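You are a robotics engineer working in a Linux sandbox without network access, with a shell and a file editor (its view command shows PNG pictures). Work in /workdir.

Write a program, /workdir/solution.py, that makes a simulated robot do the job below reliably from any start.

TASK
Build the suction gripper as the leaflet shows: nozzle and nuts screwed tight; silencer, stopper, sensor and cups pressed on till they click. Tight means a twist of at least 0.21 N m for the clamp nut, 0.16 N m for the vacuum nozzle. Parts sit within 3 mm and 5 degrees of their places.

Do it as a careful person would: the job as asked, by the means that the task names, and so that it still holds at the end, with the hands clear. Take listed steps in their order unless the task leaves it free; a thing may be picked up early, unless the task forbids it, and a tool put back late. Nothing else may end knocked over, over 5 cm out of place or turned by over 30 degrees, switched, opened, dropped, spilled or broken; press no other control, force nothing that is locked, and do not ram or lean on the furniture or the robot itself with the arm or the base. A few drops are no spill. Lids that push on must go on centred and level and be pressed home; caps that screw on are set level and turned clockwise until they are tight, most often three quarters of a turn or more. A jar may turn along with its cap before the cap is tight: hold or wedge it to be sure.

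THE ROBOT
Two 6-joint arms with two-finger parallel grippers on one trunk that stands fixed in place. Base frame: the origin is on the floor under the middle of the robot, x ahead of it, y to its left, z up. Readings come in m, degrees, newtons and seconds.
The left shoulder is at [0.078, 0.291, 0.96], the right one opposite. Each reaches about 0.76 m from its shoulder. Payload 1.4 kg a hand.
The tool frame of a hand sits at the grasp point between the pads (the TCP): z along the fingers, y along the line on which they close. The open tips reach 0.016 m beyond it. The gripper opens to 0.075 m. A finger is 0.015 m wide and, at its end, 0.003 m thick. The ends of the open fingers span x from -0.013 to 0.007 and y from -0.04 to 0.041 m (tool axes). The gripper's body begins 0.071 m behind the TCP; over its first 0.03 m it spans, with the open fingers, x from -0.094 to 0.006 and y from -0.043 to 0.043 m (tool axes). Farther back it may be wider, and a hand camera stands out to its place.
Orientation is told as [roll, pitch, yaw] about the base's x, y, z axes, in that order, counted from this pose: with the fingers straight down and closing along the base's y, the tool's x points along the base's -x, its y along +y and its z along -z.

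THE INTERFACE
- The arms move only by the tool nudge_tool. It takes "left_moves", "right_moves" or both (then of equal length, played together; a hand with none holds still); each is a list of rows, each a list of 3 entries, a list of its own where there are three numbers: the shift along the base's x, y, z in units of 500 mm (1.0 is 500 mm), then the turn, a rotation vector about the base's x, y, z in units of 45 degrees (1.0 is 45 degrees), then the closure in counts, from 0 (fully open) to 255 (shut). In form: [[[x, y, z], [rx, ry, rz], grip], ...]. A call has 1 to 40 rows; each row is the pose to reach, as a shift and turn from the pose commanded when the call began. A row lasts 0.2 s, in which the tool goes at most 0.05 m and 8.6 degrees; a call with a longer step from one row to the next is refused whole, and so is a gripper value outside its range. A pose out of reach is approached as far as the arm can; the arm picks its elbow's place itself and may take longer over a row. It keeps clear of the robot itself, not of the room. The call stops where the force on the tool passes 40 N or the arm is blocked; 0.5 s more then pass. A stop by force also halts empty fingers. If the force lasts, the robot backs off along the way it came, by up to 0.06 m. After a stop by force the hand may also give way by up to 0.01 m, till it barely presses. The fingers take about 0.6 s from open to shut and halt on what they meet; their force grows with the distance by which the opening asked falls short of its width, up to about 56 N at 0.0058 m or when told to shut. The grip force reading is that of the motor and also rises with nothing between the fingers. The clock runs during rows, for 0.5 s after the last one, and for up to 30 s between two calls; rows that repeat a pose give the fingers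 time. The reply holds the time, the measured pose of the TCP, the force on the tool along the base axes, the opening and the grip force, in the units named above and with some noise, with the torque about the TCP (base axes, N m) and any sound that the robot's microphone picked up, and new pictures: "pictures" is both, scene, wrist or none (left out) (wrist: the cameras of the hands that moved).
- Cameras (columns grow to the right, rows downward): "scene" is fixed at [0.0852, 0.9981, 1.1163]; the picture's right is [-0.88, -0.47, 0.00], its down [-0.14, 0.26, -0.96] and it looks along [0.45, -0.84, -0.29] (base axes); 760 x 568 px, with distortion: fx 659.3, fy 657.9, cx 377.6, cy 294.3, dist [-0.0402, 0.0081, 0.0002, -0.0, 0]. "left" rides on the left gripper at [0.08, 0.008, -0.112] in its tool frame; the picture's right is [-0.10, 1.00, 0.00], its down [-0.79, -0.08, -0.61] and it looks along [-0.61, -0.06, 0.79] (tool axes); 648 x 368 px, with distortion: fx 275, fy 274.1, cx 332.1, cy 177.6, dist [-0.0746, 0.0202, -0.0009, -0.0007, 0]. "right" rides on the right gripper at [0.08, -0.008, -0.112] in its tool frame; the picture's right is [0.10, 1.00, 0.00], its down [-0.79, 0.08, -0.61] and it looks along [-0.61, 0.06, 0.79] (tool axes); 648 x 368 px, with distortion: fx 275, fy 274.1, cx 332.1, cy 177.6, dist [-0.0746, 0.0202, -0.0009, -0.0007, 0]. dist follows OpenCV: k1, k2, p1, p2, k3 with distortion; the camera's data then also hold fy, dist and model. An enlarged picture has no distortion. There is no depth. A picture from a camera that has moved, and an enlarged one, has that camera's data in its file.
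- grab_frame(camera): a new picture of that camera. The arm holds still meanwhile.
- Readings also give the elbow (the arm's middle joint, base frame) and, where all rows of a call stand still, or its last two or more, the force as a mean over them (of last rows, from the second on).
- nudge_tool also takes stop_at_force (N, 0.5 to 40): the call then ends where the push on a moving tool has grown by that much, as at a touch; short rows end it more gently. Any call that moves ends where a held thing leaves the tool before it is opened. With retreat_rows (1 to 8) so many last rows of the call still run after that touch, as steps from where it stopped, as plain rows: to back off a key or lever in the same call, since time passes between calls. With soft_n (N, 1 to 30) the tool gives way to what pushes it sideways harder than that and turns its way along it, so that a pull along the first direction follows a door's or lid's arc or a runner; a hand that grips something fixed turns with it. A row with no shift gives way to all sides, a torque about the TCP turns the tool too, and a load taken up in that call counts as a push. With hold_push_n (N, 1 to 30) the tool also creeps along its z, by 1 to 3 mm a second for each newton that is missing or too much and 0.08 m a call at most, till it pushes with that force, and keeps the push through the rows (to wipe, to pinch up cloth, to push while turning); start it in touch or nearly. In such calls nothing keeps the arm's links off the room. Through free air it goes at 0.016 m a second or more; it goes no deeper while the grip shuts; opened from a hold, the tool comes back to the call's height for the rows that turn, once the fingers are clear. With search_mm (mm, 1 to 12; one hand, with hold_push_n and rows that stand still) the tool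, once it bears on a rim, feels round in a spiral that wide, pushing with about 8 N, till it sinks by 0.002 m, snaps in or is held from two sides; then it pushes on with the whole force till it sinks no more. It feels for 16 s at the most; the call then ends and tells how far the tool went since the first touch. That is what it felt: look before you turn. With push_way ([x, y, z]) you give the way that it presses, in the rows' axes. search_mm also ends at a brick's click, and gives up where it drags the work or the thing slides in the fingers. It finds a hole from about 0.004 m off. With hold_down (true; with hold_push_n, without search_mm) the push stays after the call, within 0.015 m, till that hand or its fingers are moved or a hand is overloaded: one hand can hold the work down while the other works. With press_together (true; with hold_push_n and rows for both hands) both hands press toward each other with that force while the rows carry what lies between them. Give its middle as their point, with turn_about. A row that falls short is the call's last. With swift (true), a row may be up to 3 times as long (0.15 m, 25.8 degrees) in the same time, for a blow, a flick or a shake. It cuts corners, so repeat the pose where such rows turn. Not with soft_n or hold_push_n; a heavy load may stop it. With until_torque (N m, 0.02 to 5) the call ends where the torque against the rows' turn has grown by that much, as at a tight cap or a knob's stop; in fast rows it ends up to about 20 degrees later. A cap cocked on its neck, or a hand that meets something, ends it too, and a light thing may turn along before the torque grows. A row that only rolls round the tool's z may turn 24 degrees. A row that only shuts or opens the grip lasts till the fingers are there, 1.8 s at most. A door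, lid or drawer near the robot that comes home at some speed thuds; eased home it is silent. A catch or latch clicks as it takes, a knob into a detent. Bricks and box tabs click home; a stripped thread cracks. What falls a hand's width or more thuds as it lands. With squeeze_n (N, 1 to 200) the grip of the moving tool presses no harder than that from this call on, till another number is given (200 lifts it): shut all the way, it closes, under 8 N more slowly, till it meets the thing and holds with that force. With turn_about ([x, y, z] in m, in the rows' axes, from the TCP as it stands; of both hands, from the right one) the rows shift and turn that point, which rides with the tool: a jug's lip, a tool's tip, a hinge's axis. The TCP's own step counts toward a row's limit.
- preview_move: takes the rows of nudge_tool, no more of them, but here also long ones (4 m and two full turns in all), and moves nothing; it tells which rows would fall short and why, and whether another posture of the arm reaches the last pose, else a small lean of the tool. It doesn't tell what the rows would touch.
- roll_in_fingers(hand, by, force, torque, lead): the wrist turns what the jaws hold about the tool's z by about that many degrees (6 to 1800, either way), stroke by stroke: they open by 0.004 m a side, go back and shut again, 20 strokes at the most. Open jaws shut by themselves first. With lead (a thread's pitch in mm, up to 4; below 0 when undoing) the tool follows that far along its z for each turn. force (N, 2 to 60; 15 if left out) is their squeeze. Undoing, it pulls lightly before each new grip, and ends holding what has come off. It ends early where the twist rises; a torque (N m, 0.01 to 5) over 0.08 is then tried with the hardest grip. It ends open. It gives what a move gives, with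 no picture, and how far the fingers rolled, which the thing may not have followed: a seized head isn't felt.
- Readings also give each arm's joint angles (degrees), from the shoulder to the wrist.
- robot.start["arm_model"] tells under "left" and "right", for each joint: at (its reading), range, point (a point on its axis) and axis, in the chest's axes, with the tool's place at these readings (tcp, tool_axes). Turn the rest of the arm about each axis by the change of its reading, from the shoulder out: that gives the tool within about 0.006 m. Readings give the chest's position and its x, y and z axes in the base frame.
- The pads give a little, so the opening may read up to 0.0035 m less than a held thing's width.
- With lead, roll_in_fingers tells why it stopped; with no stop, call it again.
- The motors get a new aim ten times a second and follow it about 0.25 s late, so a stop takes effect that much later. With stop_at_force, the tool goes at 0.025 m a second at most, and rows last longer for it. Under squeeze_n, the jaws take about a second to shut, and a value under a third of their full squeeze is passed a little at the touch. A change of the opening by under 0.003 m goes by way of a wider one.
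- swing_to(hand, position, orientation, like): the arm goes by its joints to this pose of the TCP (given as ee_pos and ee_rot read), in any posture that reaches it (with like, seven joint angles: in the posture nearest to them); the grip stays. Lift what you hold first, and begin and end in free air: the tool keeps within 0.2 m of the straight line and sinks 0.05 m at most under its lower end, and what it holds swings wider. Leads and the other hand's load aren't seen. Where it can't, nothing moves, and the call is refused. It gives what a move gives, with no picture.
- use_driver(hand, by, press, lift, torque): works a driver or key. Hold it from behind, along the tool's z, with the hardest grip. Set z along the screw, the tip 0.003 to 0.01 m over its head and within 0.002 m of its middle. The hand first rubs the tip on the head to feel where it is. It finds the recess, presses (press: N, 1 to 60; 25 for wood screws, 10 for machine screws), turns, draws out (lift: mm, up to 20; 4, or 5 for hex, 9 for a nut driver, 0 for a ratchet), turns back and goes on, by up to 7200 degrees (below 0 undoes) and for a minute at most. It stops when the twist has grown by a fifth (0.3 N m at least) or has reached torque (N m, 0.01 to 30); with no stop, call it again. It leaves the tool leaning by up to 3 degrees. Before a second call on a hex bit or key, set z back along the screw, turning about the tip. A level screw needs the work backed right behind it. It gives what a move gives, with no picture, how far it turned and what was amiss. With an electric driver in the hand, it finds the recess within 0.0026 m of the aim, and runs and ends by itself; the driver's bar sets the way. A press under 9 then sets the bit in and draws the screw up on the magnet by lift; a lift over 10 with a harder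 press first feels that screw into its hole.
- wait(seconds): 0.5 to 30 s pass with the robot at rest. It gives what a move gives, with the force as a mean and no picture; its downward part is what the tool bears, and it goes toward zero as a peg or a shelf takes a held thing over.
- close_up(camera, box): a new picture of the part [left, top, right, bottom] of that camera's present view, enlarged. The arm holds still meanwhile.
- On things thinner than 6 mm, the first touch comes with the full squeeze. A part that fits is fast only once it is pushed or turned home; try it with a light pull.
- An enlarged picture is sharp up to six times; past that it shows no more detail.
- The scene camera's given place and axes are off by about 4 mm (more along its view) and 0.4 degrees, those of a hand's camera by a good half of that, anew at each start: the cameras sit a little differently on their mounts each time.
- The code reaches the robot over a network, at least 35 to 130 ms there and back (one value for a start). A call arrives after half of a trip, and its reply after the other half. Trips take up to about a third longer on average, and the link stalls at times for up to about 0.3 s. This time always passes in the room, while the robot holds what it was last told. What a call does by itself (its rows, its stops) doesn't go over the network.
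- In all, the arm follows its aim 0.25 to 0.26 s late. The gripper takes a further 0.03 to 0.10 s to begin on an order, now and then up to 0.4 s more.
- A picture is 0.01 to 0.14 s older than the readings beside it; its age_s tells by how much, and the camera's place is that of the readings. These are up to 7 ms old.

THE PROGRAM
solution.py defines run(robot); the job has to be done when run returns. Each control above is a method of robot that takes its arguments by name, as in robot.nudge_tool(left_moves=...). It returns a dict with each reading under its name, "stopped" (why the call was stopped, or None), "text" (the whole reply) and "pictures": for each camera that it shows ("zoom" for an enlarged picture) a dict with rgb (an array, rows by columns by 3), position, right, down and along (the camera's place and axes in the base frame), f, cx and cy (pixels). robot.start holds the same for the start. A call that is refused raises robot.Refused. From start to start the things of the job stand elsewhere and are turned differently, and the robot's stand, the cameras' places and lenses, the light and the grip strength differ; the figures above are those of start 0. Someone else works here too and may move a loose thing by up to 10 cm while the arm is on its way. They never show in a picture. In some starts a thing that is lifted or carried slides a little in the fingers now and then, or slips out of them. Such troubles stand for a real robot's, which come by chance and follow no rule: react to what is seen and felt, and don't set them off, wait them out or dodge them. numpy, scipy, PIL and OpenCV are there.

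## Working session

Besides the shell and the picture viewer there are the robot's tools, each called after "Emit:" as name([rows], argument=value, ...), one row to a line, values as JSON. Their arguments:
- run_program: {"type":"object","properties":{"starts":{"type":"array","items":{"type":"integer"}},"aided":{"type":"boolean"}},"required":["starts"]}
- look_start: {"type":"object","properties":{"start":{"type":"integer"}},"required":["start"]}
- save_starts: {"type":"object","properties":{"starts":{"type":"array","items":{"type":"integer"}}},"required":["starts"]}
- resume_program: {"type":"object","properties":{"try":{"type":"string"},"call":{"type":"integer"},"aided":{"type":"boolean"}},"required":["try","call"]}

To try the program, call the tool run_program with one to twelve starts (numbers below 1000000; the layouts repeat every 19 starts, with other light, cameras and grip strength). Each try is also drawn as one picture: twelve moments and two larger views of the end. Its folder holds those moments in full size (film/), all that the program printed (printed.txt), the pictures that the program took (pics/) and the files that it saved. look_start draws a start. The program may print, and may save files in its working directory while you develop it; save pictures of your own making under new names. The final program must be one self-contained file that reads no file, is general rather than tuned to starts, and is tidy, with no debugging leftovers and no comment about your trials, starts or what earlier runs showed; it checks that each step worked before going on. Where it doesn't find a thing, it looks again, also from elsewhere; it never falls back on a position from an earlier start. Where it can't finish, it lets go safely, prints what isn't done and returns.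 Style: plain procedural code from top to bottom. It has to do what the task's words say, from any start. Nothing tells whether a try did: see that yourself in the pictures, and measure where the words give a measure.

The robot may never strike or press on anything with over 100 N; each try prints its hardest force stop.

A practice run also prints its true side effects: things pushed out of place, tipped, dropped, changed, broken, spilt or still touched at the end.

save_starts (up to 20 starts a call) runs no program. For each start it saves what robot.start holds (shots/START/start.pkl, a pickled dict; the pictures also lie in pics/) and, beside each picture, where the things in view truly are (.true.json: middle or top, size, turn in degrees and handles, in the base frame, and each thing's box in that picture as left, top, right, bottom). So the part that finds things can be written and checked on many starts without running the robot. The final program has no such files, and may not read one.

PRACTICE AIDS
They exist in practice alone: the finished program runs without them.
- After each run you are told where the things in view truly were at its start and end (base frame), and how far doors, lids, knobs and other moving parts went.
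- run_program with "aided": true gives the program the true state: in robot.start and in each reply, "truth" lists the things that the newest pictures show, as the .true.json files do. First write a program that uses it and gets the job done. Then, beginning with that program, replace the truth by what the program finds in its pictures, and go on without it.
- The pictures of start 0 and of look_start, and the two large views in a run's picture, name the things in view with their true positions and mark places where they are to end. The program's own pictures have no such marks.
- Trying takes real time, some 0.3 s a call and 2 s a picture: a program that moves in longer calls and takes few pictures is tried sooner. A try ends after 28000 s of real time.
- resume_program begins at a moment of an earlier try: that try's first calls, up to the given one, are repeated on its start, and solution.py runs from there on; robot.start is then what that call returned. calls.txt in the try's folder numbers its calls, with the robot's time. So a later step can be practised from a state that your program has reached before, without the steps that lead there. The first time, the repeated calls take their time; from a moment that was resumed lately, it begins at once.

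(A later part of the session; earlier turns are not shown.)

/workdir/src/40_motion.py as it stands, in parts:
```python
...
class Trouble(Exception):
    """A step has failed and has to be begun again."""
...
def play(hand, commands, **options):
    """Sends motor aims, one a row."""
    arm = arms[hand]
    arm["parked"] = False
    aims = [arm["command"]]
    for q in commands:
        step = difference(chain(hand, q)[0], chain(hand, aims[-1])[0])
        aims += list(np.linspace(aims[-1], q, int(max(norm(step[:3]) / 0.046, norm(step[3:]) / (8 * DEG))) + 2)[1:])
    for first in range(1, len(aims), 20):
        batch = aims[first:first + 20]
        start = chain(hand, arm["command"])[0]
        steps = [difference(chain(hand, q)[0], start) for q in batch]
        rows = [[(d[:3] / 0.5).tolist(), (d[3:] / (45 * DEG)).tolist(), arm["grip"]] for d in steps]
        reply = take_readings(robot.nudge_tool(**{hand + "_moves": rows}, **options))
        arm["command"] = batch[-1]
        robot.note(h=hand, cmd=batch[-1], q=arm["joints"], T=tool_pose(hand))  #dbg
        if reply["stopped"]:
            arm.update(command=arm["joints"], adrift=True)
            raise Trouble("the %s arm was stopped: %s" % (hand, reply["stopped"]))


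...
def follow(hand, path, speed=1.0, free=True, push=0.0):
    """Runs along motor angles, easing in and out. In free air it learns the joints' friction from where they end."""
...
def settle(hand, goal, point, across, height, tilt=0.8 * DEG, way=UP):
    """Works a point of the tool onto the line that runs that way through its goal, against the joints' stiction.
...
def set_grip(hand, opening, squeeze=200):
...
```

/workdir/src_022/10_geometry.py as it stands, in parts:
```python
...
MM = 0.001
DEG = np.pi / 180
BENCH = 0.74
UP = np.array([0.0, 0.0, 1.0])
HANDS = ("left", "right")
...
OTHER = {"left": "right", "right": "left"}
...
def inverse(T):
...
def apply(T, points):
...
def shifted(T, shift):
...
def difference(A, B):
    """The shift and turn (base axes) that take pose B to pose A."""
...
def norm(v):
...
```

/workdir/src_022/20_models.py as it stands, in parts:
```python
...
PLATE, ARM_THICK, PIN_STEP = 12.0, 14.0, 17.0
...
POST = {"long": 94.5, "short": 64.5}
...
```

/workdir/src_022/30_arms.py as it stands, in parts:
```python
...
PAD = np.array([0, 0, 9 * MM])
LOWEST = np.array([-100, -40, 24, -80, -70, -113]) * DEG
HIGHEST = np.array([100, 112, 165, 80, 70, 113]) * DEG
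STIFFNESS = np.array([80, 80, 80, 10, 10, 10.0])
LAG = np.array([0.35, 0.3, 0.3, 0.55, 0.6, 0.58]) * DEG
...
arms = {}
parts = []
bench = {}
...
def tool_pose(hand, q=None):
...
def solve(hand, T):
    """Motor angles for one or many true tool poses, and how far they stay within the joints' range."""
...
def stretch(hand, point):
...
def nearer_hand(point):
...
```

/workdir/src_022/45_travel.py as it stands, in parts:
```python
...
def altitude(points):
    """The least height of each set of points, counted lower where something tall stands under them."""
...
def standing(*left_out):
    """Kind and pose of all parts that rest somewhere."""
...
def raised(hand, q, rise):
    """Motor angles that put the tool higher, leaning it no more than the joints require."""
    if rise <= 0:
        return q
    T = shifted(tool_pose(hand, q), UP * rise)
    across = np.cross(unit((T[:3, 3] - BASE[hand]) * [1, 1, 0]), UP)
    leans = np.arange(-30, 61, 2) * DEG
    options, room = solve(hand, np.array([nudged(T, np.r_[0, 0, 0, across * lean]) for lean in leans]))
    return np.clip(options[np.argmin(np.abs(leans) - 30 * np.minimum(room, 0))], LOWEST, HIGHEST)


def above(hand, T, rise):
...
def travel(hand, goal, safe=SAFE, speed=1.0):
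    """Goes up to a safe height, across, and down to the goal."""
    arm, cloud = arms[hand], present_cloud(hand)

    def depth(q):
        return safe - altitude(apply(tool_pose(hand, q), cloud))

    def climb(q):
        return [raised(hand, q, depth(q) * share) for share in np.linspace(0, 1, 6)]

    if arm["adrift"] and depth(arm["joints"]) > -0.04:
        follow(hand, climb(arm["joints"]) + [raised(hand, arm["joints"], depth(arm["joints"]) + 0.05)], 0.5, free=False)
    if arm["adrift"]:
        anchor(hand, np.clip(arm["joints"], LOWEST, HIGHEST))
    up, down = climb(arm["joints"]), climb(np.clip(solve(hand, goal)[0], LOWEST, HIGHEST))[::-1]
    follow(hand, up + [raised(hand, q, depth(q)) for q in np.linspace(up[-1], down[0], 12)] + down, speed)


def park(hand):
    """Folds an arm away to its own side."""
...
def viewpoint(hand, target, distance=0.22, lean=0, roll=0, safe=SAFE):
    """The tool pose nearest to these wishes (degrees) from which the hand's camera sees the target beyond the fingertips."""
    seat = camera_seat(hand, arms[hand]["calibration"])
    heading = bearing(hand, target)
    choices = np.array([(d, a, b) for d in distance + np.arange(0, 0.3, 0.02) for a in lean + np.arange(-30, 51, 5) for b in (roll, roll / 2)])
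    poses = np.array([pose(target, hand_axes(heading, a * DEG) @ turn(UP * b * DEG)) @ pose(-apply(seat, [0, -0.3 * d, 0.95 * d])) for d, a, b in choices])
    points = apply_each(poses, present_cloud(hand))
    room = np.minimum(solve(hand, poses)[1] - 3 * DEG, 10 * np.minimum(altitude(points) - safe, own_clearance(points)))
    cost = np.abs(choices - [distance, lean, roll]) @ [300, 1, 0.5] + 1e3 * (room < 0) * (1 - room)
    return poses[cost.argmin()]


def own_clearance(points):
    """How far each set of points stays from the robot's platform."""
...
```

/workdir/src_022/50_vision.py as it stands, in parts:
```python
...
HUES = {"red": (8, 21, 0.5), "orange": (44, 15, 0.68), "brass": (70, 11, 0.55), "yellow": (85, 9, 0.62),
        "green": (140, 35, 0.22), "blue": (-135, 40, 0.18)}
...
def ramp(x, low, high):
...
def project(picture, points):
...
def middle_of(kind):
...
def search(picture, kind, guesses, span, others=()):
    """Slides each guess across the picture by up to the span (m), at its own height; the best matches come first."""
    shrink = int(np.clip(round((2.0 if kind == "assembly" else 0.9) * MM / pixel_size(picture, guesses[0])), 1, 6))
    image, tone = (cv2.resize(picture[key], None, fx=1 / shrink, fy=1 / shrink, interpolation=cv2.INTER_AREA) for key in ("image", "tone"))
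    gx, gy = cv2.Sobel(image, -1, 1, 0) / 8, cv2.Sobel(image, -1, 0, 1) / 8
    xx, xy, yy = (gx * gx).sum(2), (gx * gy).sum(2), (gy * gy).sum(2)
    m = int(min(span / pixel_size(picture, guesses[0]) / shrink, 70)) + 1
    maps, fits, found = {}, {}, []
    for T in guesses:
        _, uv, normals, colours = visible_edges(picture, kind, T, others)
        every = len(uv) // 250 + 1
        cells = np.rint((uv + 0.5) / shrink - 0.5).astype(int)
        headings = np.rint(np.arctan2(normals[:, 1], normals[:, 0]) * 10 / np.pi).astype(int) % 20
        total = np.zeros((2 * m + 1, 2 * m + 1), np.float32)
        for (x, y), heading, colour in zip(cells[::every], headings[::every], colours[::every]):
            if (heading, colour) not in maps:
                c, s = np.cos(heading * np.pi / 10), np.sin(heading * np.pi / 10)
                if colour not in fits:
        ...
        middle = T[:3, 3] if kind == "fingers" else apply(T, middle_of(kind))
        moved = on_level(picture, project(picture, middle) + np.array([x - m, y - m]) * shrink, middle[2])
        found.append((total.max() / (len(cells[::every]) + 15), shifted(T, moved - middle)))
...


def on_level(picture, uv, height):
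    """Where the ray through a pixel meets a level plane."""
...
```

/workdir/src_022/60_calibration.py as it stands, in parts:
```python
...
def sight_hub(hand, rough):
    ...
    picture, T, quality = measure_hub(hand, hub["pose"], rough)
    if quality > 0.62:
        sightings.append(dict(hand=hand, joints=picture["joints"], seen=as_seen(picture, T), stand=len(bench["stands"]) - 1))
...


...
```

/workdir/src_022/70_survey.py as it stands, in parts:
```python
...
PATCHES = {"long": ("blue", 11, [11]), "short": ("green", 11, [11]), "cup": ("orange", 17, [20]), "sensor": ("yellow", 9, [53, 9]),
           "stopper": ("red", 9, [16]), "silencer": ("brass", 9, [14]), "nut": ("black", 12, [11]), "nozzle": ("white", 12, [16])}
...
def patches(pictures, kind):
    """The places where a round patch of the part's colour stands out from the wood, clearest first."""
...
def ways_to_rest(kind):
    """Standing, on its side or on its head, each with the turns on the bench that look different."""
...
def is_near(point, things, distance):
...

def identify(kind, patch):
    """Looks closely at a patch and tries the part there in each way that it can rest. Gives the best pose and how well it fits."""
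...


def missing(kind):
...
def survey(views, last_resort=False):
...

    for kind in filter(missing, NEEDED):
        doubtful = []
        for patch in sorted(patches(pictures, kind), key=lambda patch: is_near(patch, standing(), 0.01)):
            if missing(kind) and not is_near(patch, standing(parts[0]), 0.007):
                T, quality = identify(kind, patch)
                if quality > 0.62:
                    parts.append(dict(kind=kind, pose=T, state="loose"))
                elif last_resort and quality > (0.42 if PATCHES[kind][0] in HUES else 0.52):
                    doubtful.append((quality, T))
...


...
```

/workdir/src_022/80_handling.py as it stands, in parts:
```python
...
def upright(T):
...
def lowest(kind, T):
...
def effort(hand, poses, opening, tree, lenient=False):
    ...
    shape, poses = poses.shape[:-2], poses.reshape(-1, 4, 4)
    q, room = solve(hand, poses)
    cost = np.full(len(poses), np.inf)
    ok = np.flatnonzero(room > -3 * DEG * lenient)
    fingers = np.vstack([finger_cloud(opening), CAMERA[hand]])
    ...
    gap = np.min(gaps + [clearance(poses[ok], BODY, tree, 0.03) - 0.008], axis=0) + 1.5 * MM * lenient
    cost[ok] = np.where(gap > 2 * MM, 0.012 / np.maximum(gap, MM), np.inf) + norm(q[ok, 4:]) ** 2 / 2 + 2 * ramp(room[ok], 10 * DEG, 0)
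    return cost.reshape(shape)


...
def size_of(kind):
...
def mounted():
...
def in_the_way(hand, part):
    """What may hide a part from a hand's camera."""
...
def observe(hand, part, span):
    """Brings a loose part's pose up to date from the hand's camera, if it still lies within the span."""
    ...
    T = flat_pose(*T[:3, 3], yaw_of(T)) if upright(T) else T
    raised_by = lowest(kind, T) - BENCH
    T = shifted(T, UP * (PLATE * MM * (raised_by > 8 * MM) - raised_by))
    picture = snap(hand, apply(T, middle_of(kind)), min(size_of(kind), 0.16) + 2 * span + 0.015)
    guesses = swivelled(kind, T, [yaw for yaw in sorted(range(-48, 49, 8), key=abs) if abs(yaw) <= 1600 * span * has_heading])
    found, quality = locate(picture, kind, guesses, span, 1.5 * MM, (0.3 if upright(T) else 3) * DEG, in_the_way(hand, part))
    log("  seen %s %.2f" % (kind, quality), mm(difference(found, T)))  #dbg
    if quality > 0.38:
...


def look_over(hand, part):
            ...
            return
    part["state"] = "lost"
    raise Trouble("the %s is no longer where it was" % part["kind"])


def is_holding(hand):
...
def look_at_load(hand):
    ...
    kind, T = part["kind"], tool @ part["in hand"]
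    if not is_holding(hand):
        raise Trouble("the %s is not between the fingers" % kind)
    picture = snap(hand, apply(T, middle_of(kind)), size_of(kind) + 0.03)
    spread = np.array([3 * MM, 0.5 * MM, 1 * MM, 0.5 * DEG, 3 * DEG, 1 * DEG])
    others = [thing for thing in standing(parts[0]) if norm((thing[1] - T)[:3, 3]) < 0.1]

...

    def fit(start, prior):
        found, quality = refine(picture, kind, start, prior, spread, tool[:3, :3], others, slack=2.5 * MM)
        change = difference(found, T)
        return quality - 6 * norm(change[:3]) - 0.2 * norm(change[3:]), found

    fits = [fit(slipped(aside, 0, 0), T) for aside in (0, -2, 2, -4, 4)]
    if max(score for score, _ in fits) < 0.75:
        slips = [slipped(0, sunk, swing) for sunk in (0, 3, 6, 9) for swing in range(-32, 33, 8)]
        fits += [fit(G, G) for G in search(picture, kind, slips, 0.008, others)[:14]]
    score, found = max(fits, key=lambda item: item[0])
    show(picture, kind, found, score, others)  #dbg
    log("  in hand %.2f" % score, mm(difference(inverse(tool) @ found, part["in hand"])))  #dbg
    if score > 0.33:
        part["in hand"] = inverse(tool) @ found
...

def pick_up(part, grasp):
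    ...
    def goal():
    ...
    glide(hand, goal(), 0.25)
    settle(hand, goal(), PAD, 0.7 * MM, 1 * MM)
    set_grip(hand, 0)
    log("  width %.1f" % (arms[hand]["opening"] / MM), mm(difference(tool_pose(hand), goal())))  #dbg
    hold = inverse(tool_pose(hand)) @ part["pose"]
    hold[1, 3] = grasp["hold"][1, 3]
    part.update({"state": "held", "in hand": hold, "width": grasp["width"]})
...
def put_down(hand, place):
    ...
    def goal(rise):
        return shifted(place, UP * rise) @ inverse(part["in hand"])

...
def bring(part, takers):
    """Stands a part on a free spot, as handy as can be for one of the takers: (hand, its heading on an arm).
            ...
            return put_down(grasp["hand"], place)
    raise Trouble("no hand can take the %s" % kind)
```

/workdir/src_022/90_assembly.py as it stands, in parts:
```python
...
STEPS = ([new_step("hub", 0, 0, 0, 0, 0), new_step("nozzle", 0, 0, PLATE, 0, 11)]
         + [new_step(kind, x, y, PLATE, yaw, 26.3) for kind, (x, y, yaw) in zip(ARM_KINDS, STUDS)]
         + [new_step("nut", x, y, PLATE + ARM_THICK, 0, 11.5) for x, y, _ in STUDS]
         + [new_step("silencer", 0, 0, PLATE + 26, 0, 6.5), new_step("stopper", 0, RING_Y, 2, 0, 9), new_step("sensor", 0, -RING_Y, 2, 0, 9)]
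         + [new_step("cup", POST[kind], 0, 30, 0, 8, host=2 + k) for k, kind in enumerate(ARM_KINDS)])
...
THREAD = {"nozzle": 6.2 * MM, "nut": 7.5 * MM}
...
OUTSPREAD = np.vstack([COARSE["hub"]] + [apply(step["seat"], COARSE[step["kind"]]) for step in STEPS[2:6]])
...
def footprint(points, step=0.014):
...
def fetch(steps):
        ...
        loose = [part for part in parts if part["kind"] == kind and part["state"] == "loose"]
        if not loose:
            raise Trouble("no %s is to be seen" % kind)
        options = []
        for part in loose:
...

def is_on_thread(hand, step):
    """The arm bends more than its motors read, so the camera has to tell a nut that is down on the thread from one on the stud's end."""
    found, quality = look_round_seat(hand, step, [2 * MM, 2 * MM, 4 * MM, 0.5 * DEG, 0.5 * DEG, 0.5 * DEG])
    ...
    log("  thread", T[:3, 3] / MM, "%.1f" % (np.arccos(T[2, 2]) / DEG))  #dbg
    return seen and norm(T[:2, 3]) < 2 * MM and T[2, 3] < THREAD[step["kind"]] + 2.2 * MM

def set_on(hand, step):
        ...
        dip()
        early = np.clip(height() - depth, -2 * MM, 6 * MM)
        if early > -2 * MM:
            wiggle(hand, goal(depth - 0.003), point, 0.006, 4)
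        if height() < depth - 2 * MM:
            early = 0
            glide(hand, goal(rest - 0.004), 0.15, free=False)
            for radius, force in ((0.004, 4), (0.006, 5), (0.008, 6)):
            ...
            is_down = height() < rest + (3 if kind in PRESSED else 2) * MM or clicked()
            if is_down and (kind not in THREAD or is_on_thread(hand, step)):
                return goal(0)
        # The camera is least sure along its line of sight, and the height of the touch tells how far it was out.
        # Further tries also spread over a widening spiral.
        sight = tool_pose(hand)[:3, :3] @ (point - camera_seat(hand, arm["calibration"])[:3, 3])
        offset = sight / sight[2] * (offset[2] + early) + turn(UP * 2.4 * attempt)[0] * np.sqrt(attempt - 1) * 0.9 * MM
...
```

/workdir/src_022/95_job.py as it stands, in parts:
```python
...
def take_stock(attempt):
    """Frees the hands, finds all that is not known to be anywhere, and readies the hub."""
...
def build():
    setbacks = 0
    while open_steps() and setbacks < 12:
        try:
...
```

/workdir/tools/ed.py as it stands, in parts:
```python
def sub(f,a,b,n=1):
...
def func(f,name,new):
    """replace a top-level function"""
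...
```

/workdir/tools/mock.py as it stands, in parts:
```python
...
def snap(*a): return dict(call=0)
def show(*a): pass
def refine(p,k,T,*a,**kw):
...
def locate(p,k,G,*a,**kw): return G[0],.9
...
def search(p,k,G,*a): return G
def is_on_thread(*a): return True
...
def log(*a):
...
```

```bash
cd /workdir && grep -n "on_level\|search(" src/6*.py src/[789]*.py | cut -c1-170; cat > /tmp/e.py <<'E'
exec(open('/workdir/tools/ed.py').read())
# A
sub('90','def is_on_thread(hand, step):','def is_on_thread(hand, step, reading):')
sub('90','''    return seen and norm(T[:2, 3]) < 2 * MM and T[2, 3] < THREAD[step["kind"]] + 2.2 * MM''','''    return seen and norm(T[:2, 3]) < 4 * MM and (T[2, 3] + reading) / 2 < 7.9 * MM''')
sub('90','is_on_thread(hand, step))','is_on_thread(hand, step, height()))')
sub('90','so the camera has to tell a nut','so the camera helps to tell a nut')
# K
sub('90','''        early = np.clip(height() - depth, -2 * MM, 6 * MM)
''','''        early = np.clip(height() - depth, -7 * MM, 6 * MM)
''')
sub('90','''            early = 0
''','')
sub('90','''                return goal(0)
''','''                return goal(0)
            is_on_end = kind in POST and height() > depth + early - 2.5 * MM
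            early = early + MM if is_on_end else 0
''')
# B
func('70','identify','''def floors_at(point):
    """The heights on which a loose part may rest there: the bench, the hub plate, or an arm on the hub."""
    arms_on = [(part["kind"], part["pose"]) for part in mounted() if part["kind"] in POST]
    present = [True, is_near(point, standing()[:1], 0.015), is_near(point, arms_on, 0.025)]
    return BENCH + np.array([0, PLATE, PLATE + ARM_THICK])[present] * MM


def identify(kind, patch):
    """Looks closely at a patch and tries the part there in each way that it can rest. Gives the best pose and how well it fits."""
    hand = nearer_hand(patch)
    park(OTHER[hand])
    travel(hand, viewpoint(hand, patch, 0.27 if kind in POST else 0.22))
    mark = np.array([POST.get(kind, 0) / 2, 0, PATCHES[kind][2][0]]) * MM
    picture = snap(hand, patch, size_of(kind) * 1.5 + 0.055)
    best = (None, -1.0)
    for floor in floors_at(patch):
        for k, rests in enumerate(ways_to_rest(kind)):
            place = on_ray(picture, project(picture, patch), np.r_[patch[:2], floor + apply(rests[0], mark)[2]], 0.1)
            guesses = [shifted(rest, place - apply(rest, mark)) for rest in rests]
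            T, quality = locate(picture, kind, guesses, 0.03 + mark[0], 2 * MM, (0.5, 3, 8)[k] * DEG, standing(), tries=4)
            best = max(best, (T, quality - 0.05 * (k > 0) - 0.03 * (floor > BENCH)), key=lambda item: item[1])
    log("  try", kind, patch, "%.2f" % best[1], "" if upright(best[0]) else "tilt %.0f" % (np.arccos(best[0][2, 2]) / DEG))  #dbg
    return best
''')
sub('70','''                if quality > 0.62:''','''                if quality > 0.62 and not is_near(apply(T, middle_of(kind)), standing(parts[0], *mounted()), 0.007):''')
sub('70','''if missing(kind) and not is_near(patch, standing(parts[0]), 0.007):''','''if missing(kind) and not is_near(patch, known, 0.007):''')
sub('70','''        doubtful = []
        for patch in sorted(patches(pictures, kind), key=lambda patch: is_near(patch, standing(), 0.01)):
''','''        doubtful = []
        for patch in sorted(patches(pictures, kind), key=lambda patch: is_near(patch, standing(), 0.01)):
            known = standing(parts[0], *[part for part in mounted() if part["kind"] in POST and part["kind"] != kind])
''')
sub('70','standing(parts[0], *mounted()), 0.007):','known, 0.007):')
sub('70','elif last_resort and quality > (0.42 if PATCHES[kind][0] in HUES else 0.52):','elif quality > 0.42 and last_resort and PATCHES[kind][0] in HUES:')
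sub('80','''    raised_by = lowest(kind, T) - BENCH
    T = shifted(T, UP * (PLATE * MM * (raised_by > 8 * MM) - raised_by))
''','')
sub('80','''    found, quality = locate(picture, kind, guesses, span, 1.5 * MM, (0.3 if upright(T) else 3) * DEG, in_the_way(hand, part))
''','''    rises = (np.array([BENCH]) if part is parts[0] else floors_at(apply(T, middle_of(kind)))) - lowest(kind, T)
    fits = [locate(picture, kind, [shifted(G, UP * rise) for G in guesses], span, height, (0.3 if upright(T) else 3) * DEG, in_the_way(hand, part))
            for rise in rises]
    found, quality = fits[np.argmax([quality for _, quality in fits] - 3 * np.abs(rises))]
''')
sub('80','''    picture = snap(hand, apply(T, middle_of(kind)), min(size_of(kind), 0.16) + 2 * span + 0.015)
''','''    picture = snap(hand, apply(T, middle_of(kind)), min(size_of(kind), 0.16) + 2 * span + 0.015)
    height = (1.5 + 2.5 * ramp(picture["pose"][2, 3], BENCH + 0.13, BENCH + 0.08)) * MM
''')
# I
func('50','on_level','''def on_ray(picture, uv, near, span):
    """The likeliest point on the ray through a pixel, for a thing at about the height of a given point and within a span of it."""
    ray = picture["pose"][:3, :3] @ np.r_[(uv - picture["centre"]) / picture["f"], 1]
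    eye, weighed = picture["pose"][:3, 3], ray / np.array([span, span, 2.5 * MM]) ** 2
    return eye + ray * (weighed @ (near - eye)) / (weighed @ ray)
''')
sub('50','on_level(picture, project(picture, middle) + np.array([x - m, y - m]) * shrink, middle[2])','on_ray(picture, project(picture, middle) + np.array([x - m, y - m]) * shrink, middle, span)')
# C, L
sub('90','''        if not loose:
''','''        if not loose:
            parts[1:] = mounted()
''')
sub('80','''    raise Trouble("no hand can take the %s" % kind)''','''    part["state"] = "lost"
    raise Trouble("no hand can take the %s" % kind)''')
sub('95','setbacks < 12','setbacks < 16')
# D
sub('80','''    spread = np.array([3 * MM, 0.5 * MM, 1 * MM, 0.5 * DEG, 3 * DEG, 1 * DEG])
''','''    spread = np.array([3, 1.5, 1, 3, 3, 3] if kind == "cup" else [3, 0.5, 1, 0.5, 3, 1]) * np.repeat([MM, DEG], 3)
''')
sub('80','''    def fit(start, prior):
        found, quality = refine(picture, kind, start, prior, spread, tool[:3, :3], others, slack=2.5 * MM)
        change = difference(found, T)
        return quality - 6 * norm(change[:3]) - 0.2 * norm(change[3:]), found
''','''    def fit(start, prior):
        found, quality = refine(picture, kind, start, prior, spread, tool[:3, :3], others, slack=2.5 * MM)
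        change = difference(found, T)
        return quality - 6 * norm(change[:3]) - 0.2 * norm(change[3:]) - 0.12 * (prior is not T), quality, found
''')
sub('80','if max(score for score, _ in fits) < 0.75:','if max(score for score, _, _ in fits) < 0.6:')
sub('80','search(picture, kind, slips, 0.008, others)[:14]','search(picture, kind, slips, 0.018, others)[:14]')
sub('80','''    score, found = max(fits, key=lambda item: item[0])
    show(picture, kind, found, score, others)  #dbg
    log("  in hand %.2f" % score,''','''    _, quality, found = max(fits, key=lambda item: item[0])
    show(picture, kind, found, quality, others)  #dbg
    log("  in hand %.2f" % quality,''')
sub('80','score > 0.33','quality > 0.35',0)
# E
sub('80','''        return shifted(place, UP * rise) @ inverse(part["in hand"])''','''        return above(hand, shifted(place, UP * (rise - MM)) @ inverse(part["in hand"]), MM)''')
# F, J
sub('80','''    settle(hand, goal(), PAD, 0.7 * MM, 1 * MM)
    set_grip(hand, 0)
''','''    slack = 1 + ramp(arms[hand]["joints"][2], 55 * DEG, EASY_ELBOW)
    if slack > 1 and part is not parts[0]:
        observe(hand, part, 0.006)
    settle(hand, goal(), PAD, 0.7 * MM * slack, 1 * MM * slack, 0.8 * DEG * slack)
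    set_grip(hand, 0)
''')
sub('80','''    hold = inverse(tool_pose(hand)) @ part["pose"]
''','''    if not is_holding(hand):
        set_grip(hand, grasp["opening"])
        raise Trouble("the fingers missed the %s" % part["kind"])
    hold = inverse(tool_pose(hand)) @ part["pose"]
''')
# G, H
sub('30','''STIFFNESS =''','''EASY_ELBOW = 40 * DEG
STIFFNESS =''')
sub('40','''        arm["command"] = batch[-1]
''','''        arm.update(command=batch[-1], adrift=arm["adrift"] or min(q[2] for q in batch) < 33 * DEG)
''')
sub('40','''    """Sends motor aims, one a row."""''','''    """Sends motor aims, one a row. A stop, or a nearly straight elbow, leaves the commanded pose in doubt."""''')
sub('45','''    if arm["adrift"] and depth(arm["joints"]) > -0.04:
        follow(hand, climb(arm["joints"]) + [raised(hand, arm["joints"], depth(arm["joints"]) + 0.05)], 0.5, free=False)
    if arm["adrift"]:
''','''    if arm["adrift"]:
        up = climb(arm["joints"])
        bent = up[-1] + max(0, 50 * DEG - up[-1][2]) * np.array([0, -0.7, 1, -0.3, 0, 0])
        follow(hand, up + [raised(hand, bent, depth(bent) + 0.05)], 0.6, free=False)
''')
sub('45','''    return np.clip(options[np.argmin(''','''    room = np.minimum(room, options[:, 2] - min(q[2], EASY_ELBOW))
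    return np.clip(options[np.argmin(''')
sub('45','''    room = np.minimum(solve(hand, poses)[1] - 3 * DEG, 10 * np.minimum(altitude(points) - safe, own_clearance(points)))
''','''    q, room = solve(hand, poses)
    room = np.min([room - 3 * DEG, q[:, 2] - EASY_ELBOW, 10 * (altitude(points) - safe), 10 * own_clearance(points)], axis=0)
''')
sub('80','''    cost[ok] = np.where(gap > 2 * MM, 0.012 / np.maximum(gap, MM), np.inf) + norm(q[ok, 4:]) ** 2 / 2 + 2 * ramp(room[ok], 10 * DEG, 0)
''','''    strain = norm(q[:, 4:]) ** 2 / 2 + 2 * ramp(room, 10 * DEG, 0) + 8 * ramp(q[:, 2], 46 * DEG, LOWEST[2])
    cost[ok] = np.where(gap > 2 * MM, 0.012 / np.maximum(gap, MM), np.inf) + strain[ok]
''')
E
python3 /tmp/e.py; cat tools/mock.py | head -40
```

```text
src/60_calibration.py:21:    guesses = search(picture, "fingers", [shifted(T, along * step * MM) for step in (-9, -6, -3, 0, 3, 6, 9)], 0.01)
src/70_survey.py:107:            place = on_level(picture, project(picture, patch), floor + apply(rests[0], mark)[2])
src/80_handling.py:161:        fits += [fit(G, G) for G in search(picture, kind, slips, 0.008, others)[:14]]
# mock.py run state : runs the planner offline with perfect motion and vision
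exec(open('/workdir/tools/env.py').read())
run_,name=sys.argv[1:3]
L=load_log(run_); setup(L); load_state(run_,name)
if run_=='017':
    parts[:]=[p for p in parts if p.get('quality',1)>.62]; blank=np.zeros(MAP.shape[:2],np.uint8); bench.update(bare=blank.copy(),seen=blank.copy(),relief=blank)
    J={h:arms[h]['joints'] for h in HANDS}; pics=[pic_at(L,i) for i,l in enumerate(L) if l[2].get('overview')]
    for p in pics: bench['bare']|=(plan_view(p,'wood',0)[0]>.5).astype('u1')
    chart_bench(pics); STEPS[0].update(part=parts[0],done=True)
    for s in sightings: s['miss']=1
    for p in parts:
        if p['kind']=='nozzle': p['pose']=flat_pose(.803,-.344)
LAG=LAG*0; LAG_PER_BURDEN=LAG_PER_BURDEN*0; TIGHT={k:-1 for k in TIGHT}
for h in HANDS: arms[h]['command']=arms[h]['joints']
robot.Refused=type('R',(Exception,),{}); worst=[1,'']
def play(hand,commands,**o):
    a=arms[hand]; a['parked']=False
    a['command']=a['joints']=np.array(commands[-1]); a['opening']=.02 if a['grip']==255 else .075*(1-a['grip']/255)
def anchor(h,q): arms[h].update(command=q,joints=q,adrift=False)
def snap(*a): return dict(call=0)
def show(*a): pass
def refine(p,k,T,*a,**kw):
    return (shifted(T,-UP*5*MM) if k in TIGHT and sys._getframe(1).f_code.co_name=='inspect' else T),.9
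def locate(p,k,G,*a,**kw): return G[0],.9
def press(*a): sounds.append('snap')
def search(p,k,G,*a): return G
def is_on_thread(*a): return True
t0=time.time()
def log(*a):
    if not str(a[0]).startswith(' '): print('%3.0f'%(time.time()-t0),*a)
exec(os.environ.get('PRE',''))
build(); print(open_steps()); map_image().save('/tmp/m.png')
```

```bash
cd /workdir && sed -i 's/def snap(\*a): return dict(call=0)/def snap(*a): return dict(call=0,pose=tool_pose(a[0]))/' tools/mock.py && cat > dev/far.py <<'E'
def set_up_hub(): bench['reserved']=apply(parts[0]['pose'],footprint(OUTSPREAD))[:,:2]
def far(p): return min(stretch(h,apply(p['pose'],middle_of(p['kind']))) for h in HANDS)
def build():
    n=0
    for k in range(7):
        try:
            take_stock(k)
            while n<3:
                p=max(parts[1:],key=far); log('FAR',p['kind'],'%.3f'%far(p))
                bring(p,[(h,a) for h in HANDS for a in (0,np.pi)]); n+=1
            break
        except Trouble as t: log('TROUBLE',t)
    for s in STEPS: s['done']=True
E
for r in 022_start45 022_start54 022_start50 017; do PRE="$(cat dev/far.py); " ; PRE="exec(open('dev/far.py').read()); missing=lambda k:0" timeout 250 python3 tools/mock.py $r survey 2>&1 | grep -v bring | head -6 | cut -c1-130; done
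```

```text
  0 FAR silencer 0.698
  1 pick silencer [ 0.71 -0.05  0.74] {'hand': 'right', 'lean': 56, 'rank': 1} 8.8
  2 FAR long 0.672
  3 pick long [0.69 0.35 0.74] {'hand': 'left', 'lean': 44, 'rank': 0} 5.1
  3 FAR sensor 0.605
 12 pick sensor [ 0.62 -0.08  0.74] {'hand': 'right', 'lean': 35, 'rank': 0} 4.1
  0 FAR short 0.697
  2 pick short [0.78 0.36 0.74] {'hand': 'left', 'lean': 50, 'rank': 2} 7.6
  2 FAR stopper 0.649
  4 pick stopper [ 0.71 -0.28  0.74] {'hand': 'right', 'lean': 44, 'rank': 0} 5.0
  4 FAR cup 0.637
  6 pick cup [ 0.68 -0.44  0.74] {'hand': 'right', 'lean': 40, 'rank': 0} 4.6
  0 FAR cup 0.733
  0 TROUBLE no hand can take the cup
Traceback (most recent call last):
  File "/workdir/tools/mock.py", line 32, in <module>
    build(); print(open_steps()); map_image().save('/tmp/m.png')
    ~~~~~^^
```

```bash
cd /workdir && python3 tools/build.py dev/far.py
```

```text
(no output)
```

Emit:
run_program(starts=[45,50,32,49])

```text
start 45: the program ran to its end; ended at 370 s after 173 calls; force stops 0; side effects: none; picture: runs/025_start45/film.png
truly, at the start (base frame, m): hub plate middle [0.557, 0.081, 0.759], turned 22.0 degrees; long arm middle [0.737, 0.327, 0.76], turned -17.0 degrees; long arm middle [0.381, 0.285, 0.76], turned -59.0 degrees; short arm middle [0.623, 0.308, 0.76], turned 94.0 degrees; short arm middle [0.542, 0.441, 0.76], turned 112.0 degrees; clamp nut middle [0.391, -0.016, 0.747], turned -172.0 degrees; suction cup middle [0.471, -0.092, 0.753], turned 19.0 degrees; clamp nut middle [0.534, -0.137, 0.747], turned 146.0 degrees; suction cup middle [0.392, -0.322, 0.753], turned -130.0 degrees; clamp nut middle [0.561, 0.292, 0.747], turned -154.0 degrees; suction cup middle [0.545, -0.207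, 0.753], turned -154.0 degrees; clamp nut middle [0.381, -0.108, 0.747], turned 161.0 degrees; suction cup middle [0.549, -0.299, 0.753], turned -69.0 degrees; vacuum nozzle middle [0.477, -0.359, 0.757], turned 28.0 degrees; silencer middle [0.717, -0.056, 0.752], turned 94.0 degrees; sheet sensor middle [0.623, -0.078, 0.769], turned 180.0 degrees
truly, at the end (base frame, m): hub plate middle [0.557, 0.081, 0.759], turned 22.0 degrees; long arm middle [0.488, 0.543, 0.76], turned 39.0 degrees; long arm middle [0.381, 0.285, 0.76], turned -59.0 degrees; short arm middle [0.623, 0.308, 0.76], turned 94.0 degrees; short arm middle [0.542, 0.441, 0.76], turned 112.0 degrees; clamp nut middle [0.391, -0.016, 0.747], turned -172.0 degrees; suction cup middle [0.471, -0.092, 0.753], turned 19.0 degrees; clamp nut middle [0.534, -0.137, 0.747], turned 146.0 degrees; suction cup middle [0.392, -0.322, 0.753], turned -130.0 degrees; clamp nut middle [0.561, 0.292, 0.747], turned -154.0 degrees; suction cup middle [0.545, -0.207, 0.753], turned -154.0 degrees; clamp nut middle [0.381, -0.108, 0.747], turned 161.0 degrees; suction cup middle [0.549, -0.299, 0.753], turned -69.0 degrees; vacuum nozzle middle [0.477, -0.359, 0.757], turned 28.0 degrees; sheet sensor middle [0.38, -0.202, 0.769], turned 164.0 degrees; blanking stopper middle [0.553, -0.379, 0.752], turned 47.0 degrees
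The suction gripper is built.
troubles 0

start 50: the program ran to its end; ended at 385 s after 160 calls; force stops 0; side effects: none; picture: runs/025_start50/film.png
truly, at the start (base frame, m): hub plate middle [0.515, 0.256, 0.759], turned -90.0 degrees; long arm middle [0.622, 0.561, 0.76], turned -10.0 degrees; long arm middle [0.402, 0.574, 0.76], turned -28.0 degrees; short arm middle [0.454, 0.487, 0.76], turned -173.0 degrees; short arm middle [0.63, 0.321, 0.76], turned 84.0 degrees; clamp nut middle [0.327, 0.408, 0.747], turned -106.0 degrees; suction cup middle [0.658, 0.217, 0.753], turned -166.0 degrees; clamp nut middle [0.514, 0.438, 0.747], turned -98.0 degrees; suction cup middle [0.743, -0.09, 0.753], turned -75.0 degrees; clamp nut middle [0.392, 0.199, 0.747], turned -78.0 degrees; suction cup middle [0.49, -0.184, 0.753], turned 14.0 degrees; clamp nut middle [0.394, 0.304, 0.747], turned 2.0 degrees; suction cup middle [0.598, -0.254, 0.753], turned 163.0 degrees; vacuum nozzle middle [0.348, -0.136, 0.757], turned -47.0 degrees; silencer middle [0.429, -0.164, 0.752], turned 172.0 degrees; sheet sensor middle [0.319, 0.101, 0.769], turned 121.0 degrees
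truly, at the end (base frame, m): hub plate middle [0.515, 0.256, 0.759], turned -90.0 degrees; long arm middle [0.622, 0.561, 0.76], turned -10.0 degrees; long arm middle [0.402, 0.574, 0.76], turned -28.0 degrees; short arm middle [0.454, 0.487, 0.76], turned -173.0 degrees; short arm middle [0.63, 0.321, 0.76], turned 84.0 degrees; clamp nut middle [0.327, 0.408, 0.747], turned -106.0 degrees; suction cup middle [0.658, 0.217, 0.753], turned -166.0 degrees; clamp nut middle [0.514, 0.438, 0.747], turned -98.0 degrees; suction cup middle [0.743, -0.09, 0.753], turned -75.0 degrees; clamp nut middle [0.392, 0.199, 0.747], turned -78.0 degrees; suction cup middle [0.49, -0.184, 0.753], turned 14.0 degrees; clamp nut middle [0.394, 0.304, 0.747], turned 2.0 degrees; suction cup middle [0.598, -0.254, 0.753], turned 163.0 degrees; vacuum nozzle middle [0.348, -0.136, 0.757], turned -47.0 degrees; silencer middle [0.429, -0.164, 0.752], turned 172.0 degrees; sheet sensor middle [0.319, 0.101, 0.769], turned 121.0 degrees
The suction gripper is built.
troubles 7

start 32: the program ran to its end; ended at 371 s after 169 calls; force stops 0; side effects: none; picture: runs/025_start32/film.png
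truly, at the start (base frame, m): hub plate middle [0.615, 0.083, 0.759], turned -99.0 degrees; long arm middle [0.737, 0.369, 0.76], turned -136.0 degrees; long arm middle [0.424, 0.212, 0.76], turned 0.0 degrees; short arm middle [0.61, 0.328, 0.76], turned -58.0 degrees; short arm middle [0.384, 0.044, 0.76], turned 70.0 degrees; clamp nut middle [0.48, 0.071, 0.747], turned 111.0 degrees; suction cup middle [0.417, -0.131, 0.753], turned 58.0 degrees; clamp nut middle [0.412, 0.304, 0.747], turned -126.0 degrees; suction cup middle [0.428, -0.428, 0.753], turned -179.0 degrees; clamp nut middle [0.455, 0.124, 0.747], turned 106.0 degrees; suction cup middle [0.476, -0.347, 0.755], turned 175.0 degrees; clamp nut middle [0.545, -0.234, 0.747], turned 1.0 degrees; suction cup middle [0.383, -0.262, 0.753], turned 165.0 degrees; vacuum nozzle middle [0.803, -0.344, 0.757], turned 101.0 degrees; silencer middle [0.564, -0.372, 0.752], turned 79.0 degrees; sheet sensor middle [0.572, -0.172, 0.769], turned -76.0 degrees
truly, at the end (base frame, m): hub plate middle [0.615, 0.083, 0.759], turned -99.0 degrees; long arm middle [0.737, 0.369, 0.76], turned -136.0 degrees; long arm middle [0.424, 0.212, 0.76], turned 0.0 degrees; short arm middle [0.61, 0.328, 0.76], turned -58.0 degrees; short arm middle [0.384, 0.044, 0.76], turned 70.0 degrees; clamp nut middle [0.48, 0.071, 0.747], turned 111.0 degrees; suction cup middle [0.417, -0.131, 0.753], turned 58.0 degrees; clamp nut middle [0.412, 0.304, 0.747], turned -126.0 degrees; suction cup middle [0.428, -0.428, 0.753], turned -179.0 degrees; clamp nut middle [0.455, 0.124, 0.747], turned 106.0 degrees; suction cup middle [0.476, -0.347, 0.755], turned 175.0 degrees; clamp nut middle [0.545, -0.234, 0.747], turned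 1.0 degrees; suction cup middle [0.383, -0.262, 0.753], turned 165.0 degrees; vacuum nozzle middle [0.806, -0.352, 0.757], turned 95.0 degrees; silencer middle [0.564, -0.372, 0.752], turned 79.0 degrees; sheet sensor middle [0.572, -0.172, 0.769], turned -76.0 degrees
The suction gripper is built.
troubles 7

start 49: the program ran to its end; ended at 373 s after 166 calls; force stops 0; side effects: none; picture: runs/025_start49/film.png
truly, at the start (base frame, m): hub plate middle [0.612, 0.125, 0.759], turned -88.0 degrees; long arm middle [0.568, 0.275, 0.76], turned 7.0 degrees; long arm middle [0.524, 0.481, 0.76], turned 122.0 degrees; short arm middle [0.341, 0.498, 0.76], turned 61.0 degrees; short arm middle [0.368, 0.176, 0.76], turned 156.0 degrees; clamp nut middle [0.55, 0.392, 0.747], turned 96.0 degrees; suction cup middle [0.52, -0.188, 0.753], turned -57.0 degrees; clamp nut middle [0.461, 0.335, 0.747], turned 90.0 degrees; suction cup middle [0.536, -0.055, 0.753], turned -177.0 degrees; clamp nut middle [0.493, -0.257, 0.747], turned -92.0 degrees; suction cup middle [0.751, -0.293, 0.753], turned -98.0 degrees; clamp nut middle [0.357, -0.09, 0.747], turned -71.0 degrees; suction cup middle [0.528, -0.354, 0.753], turned -39.0 degrees; vacuum nozzle middle [0.645, -0.342, 0.757], turned -16.0 degrees; silencer middle [0.484, -0.053, 0.752], turned 152.0 degrees; sheet sensor middle [0.478, -0.113, 0.749], turned -89.0 degrees
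truly, at the end (base frame, m): hub plate middle [0.612, 0.125, 0.759], turned -88.0 degrees; long arm middle [0.568, 0.275, 0.76], turned 7.0 degrees; long arm middle [0.524, 0.481, 0.76], turned 122.0 degrees; short arm middle [0.341, 0.498, 0.76], turned 61.0 degrees; short arm middle [0.368, 0.176, 0.76], turned 156.0 degrees; clamp nut middle [0.55, 0.392, 0.747], turned 96.0 degrees; suction cup middle [0.52, -0.188, 0.753], turned -57.0 degrees; clamp nut middle [0.461, 0.335, 0.747], turned 90.0 degrees; suction cup middle [0.397, 0.037, 0.753], turned -157.0 degrees; clamp nut middle [0.493, -0.257, 0.747], turned -92.0 degrees; suction cup middle [0.443, -0.4, 0.753], turned -122.0 degrees; clamp nut middle [0.357, -0.09, 0.747], turned -71.0 degrees; suction cup middle [0.528, -0.354, 0.753], turned -39.0 degrees; vacuum nozzle middle [0.422, -0.302, 0.757], turned 4.0 degrees; silencer middle [0.484, -0.053, 0.752], turned 152.0 degrees; sheet sensor middle [0.478, -0.113, 0.749], turned -89.0 degrees
The suction gripper is built.
troubles 0
```

```bash
cd /workdir && wc -l src/*.py && ls runs | tail -8 && cat dev/far.py && cut -c1-200 runs/025_start50/trace.txt | tail -40
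```

```text
   89 src/10_geometry.py
  153 src/20_models.py
  117 src/30_arms.py
  154 src/40_motion.py
  132 src/45_travel.py
  247 src/50_vision.py
  102 src/60_calibration.py
  167 src/70_survey.py
  288 src/80_handling.py
  392 src/90_assembly.py
   95 src/95_job.py
 1936 total
022_start54
022_start56
023_start45
024_start45
025_start32
025_start45
025_start49
025_start50
def set_up_hub(): bench['reserved']=apply(parts[0]['pose'],footprint(OUTSPREAD))[:,:2]
def far(p): return min(stretch(h,apply(p['pose'],middle_of(p['kind']))) for h in HANDS)
def build():
    n=0
    for k in range(7):
        try:
            take_stock(k)
            while n<3:
                p=max(parts[1:],key=far); log('FAR',p['kind'],'%.3f'%far(p))
                bring(p,[(h,a) for h in HANDS for a in (0,np.pi)]); n+=1
            break
        except Trouble as t: log('TROUBLE',t)
    for s in STEPS: s['done']=True
92 220s patches stopper [0.65]
94 226s   try stopper [0.52 0.09 0.76] 0.78 
94 226s patches silencer [0.63 0.51 0.49 0.48 0.34]
97 236s   try silencer [ 0.43 -0.15  0.75] 0.85 
97 236s patches nut [0.71 0.69 0.66 0.65 0.47 0.46 0.37 0.33 0.33 0.32 0.26 0.25]
100 244s   try nut [0.38 0.32 0.75] 0.88 
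102 248s   try nut [0.3  0.42 0.75] 0.90 
104 252s   try nut [0.38 0.22 0.75] 0.88 
106 257s   try nut [0.49 0.46 0.75] 0.89 
106 257s patches nozzle [0.56 0.48 0.47 0.42 0.42 0.39 0.37 0.33 0.33 0.33 0.32 0.32]
109 266s   try nozzle [ 0.35 -0.12  0.76] 0.89 
109 266s missing {}
110 269s == checkpoint survey
110 269s FAR cup 0.734
110 269s TROUBLE no hand can take the cup
116 281s patches cup [0.76 0.76 0.76 0.76 0.76 0.76 0.72 0.72 0.72 0.72 0.7  0.67]
118 286s   try cup [ 0.75 -0.06  0.76] 0.94 
118 286s FAR cup 0.731
118 286s TROUBLE no hand can take the cup
124 299s patches cup [0.76 0.76 0.76 0.76 0.76 0.72 0.72 0.72 0.72 0.71 0.66]
126 304s   try cup [ 0.75 -0.06  0.76] 0.94 
126 304s FAR cup 0.731
126 304s TROUBLE no hand can take the cup
132 318s patches cup [0.76 0.76 0.76 0.76 0.73 0.73 0.73 0.73 0.73 0.71 0.67]
134 322s   try cup [ 0.75 -0.05  0.76] 0.94 
134 322s FAR cup 0.731
134 322s TROUBLE no hand can take the cup
140 336s patches cup [0.76 0.76 0.76 0.72 0.72 0.72 0.72 0.72 0.7  0.64]
142 340s   try cup [ 0.75 -0.06  0.76] 0.93 
142 340s FAR cup 0.731
142 340s TROUBLE no hand can take the cup
148 354s patches cup [0.76 0.76 0.76 0.76 0.76 0.73 0.73 0.73 0.73 0.73 0.71 0.67]
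150 359s   try cup [ 0.75 -0.06  0.76] 0.94 
150 359s FAR cup 0.731
150 359s TROUBLE no hand can take the cup
156 372s patches cup [0.76 0.76 0.76 0.76 0.73 0.73 0.73 0.73 0.73 0.71 0.67]
158 377s   try cup [ 0.75 -0.06  0.76] 0.92 
158 377s FAR cup 0.731
158 377s TROUBLE no hand can take the cup
160 385s end []
```

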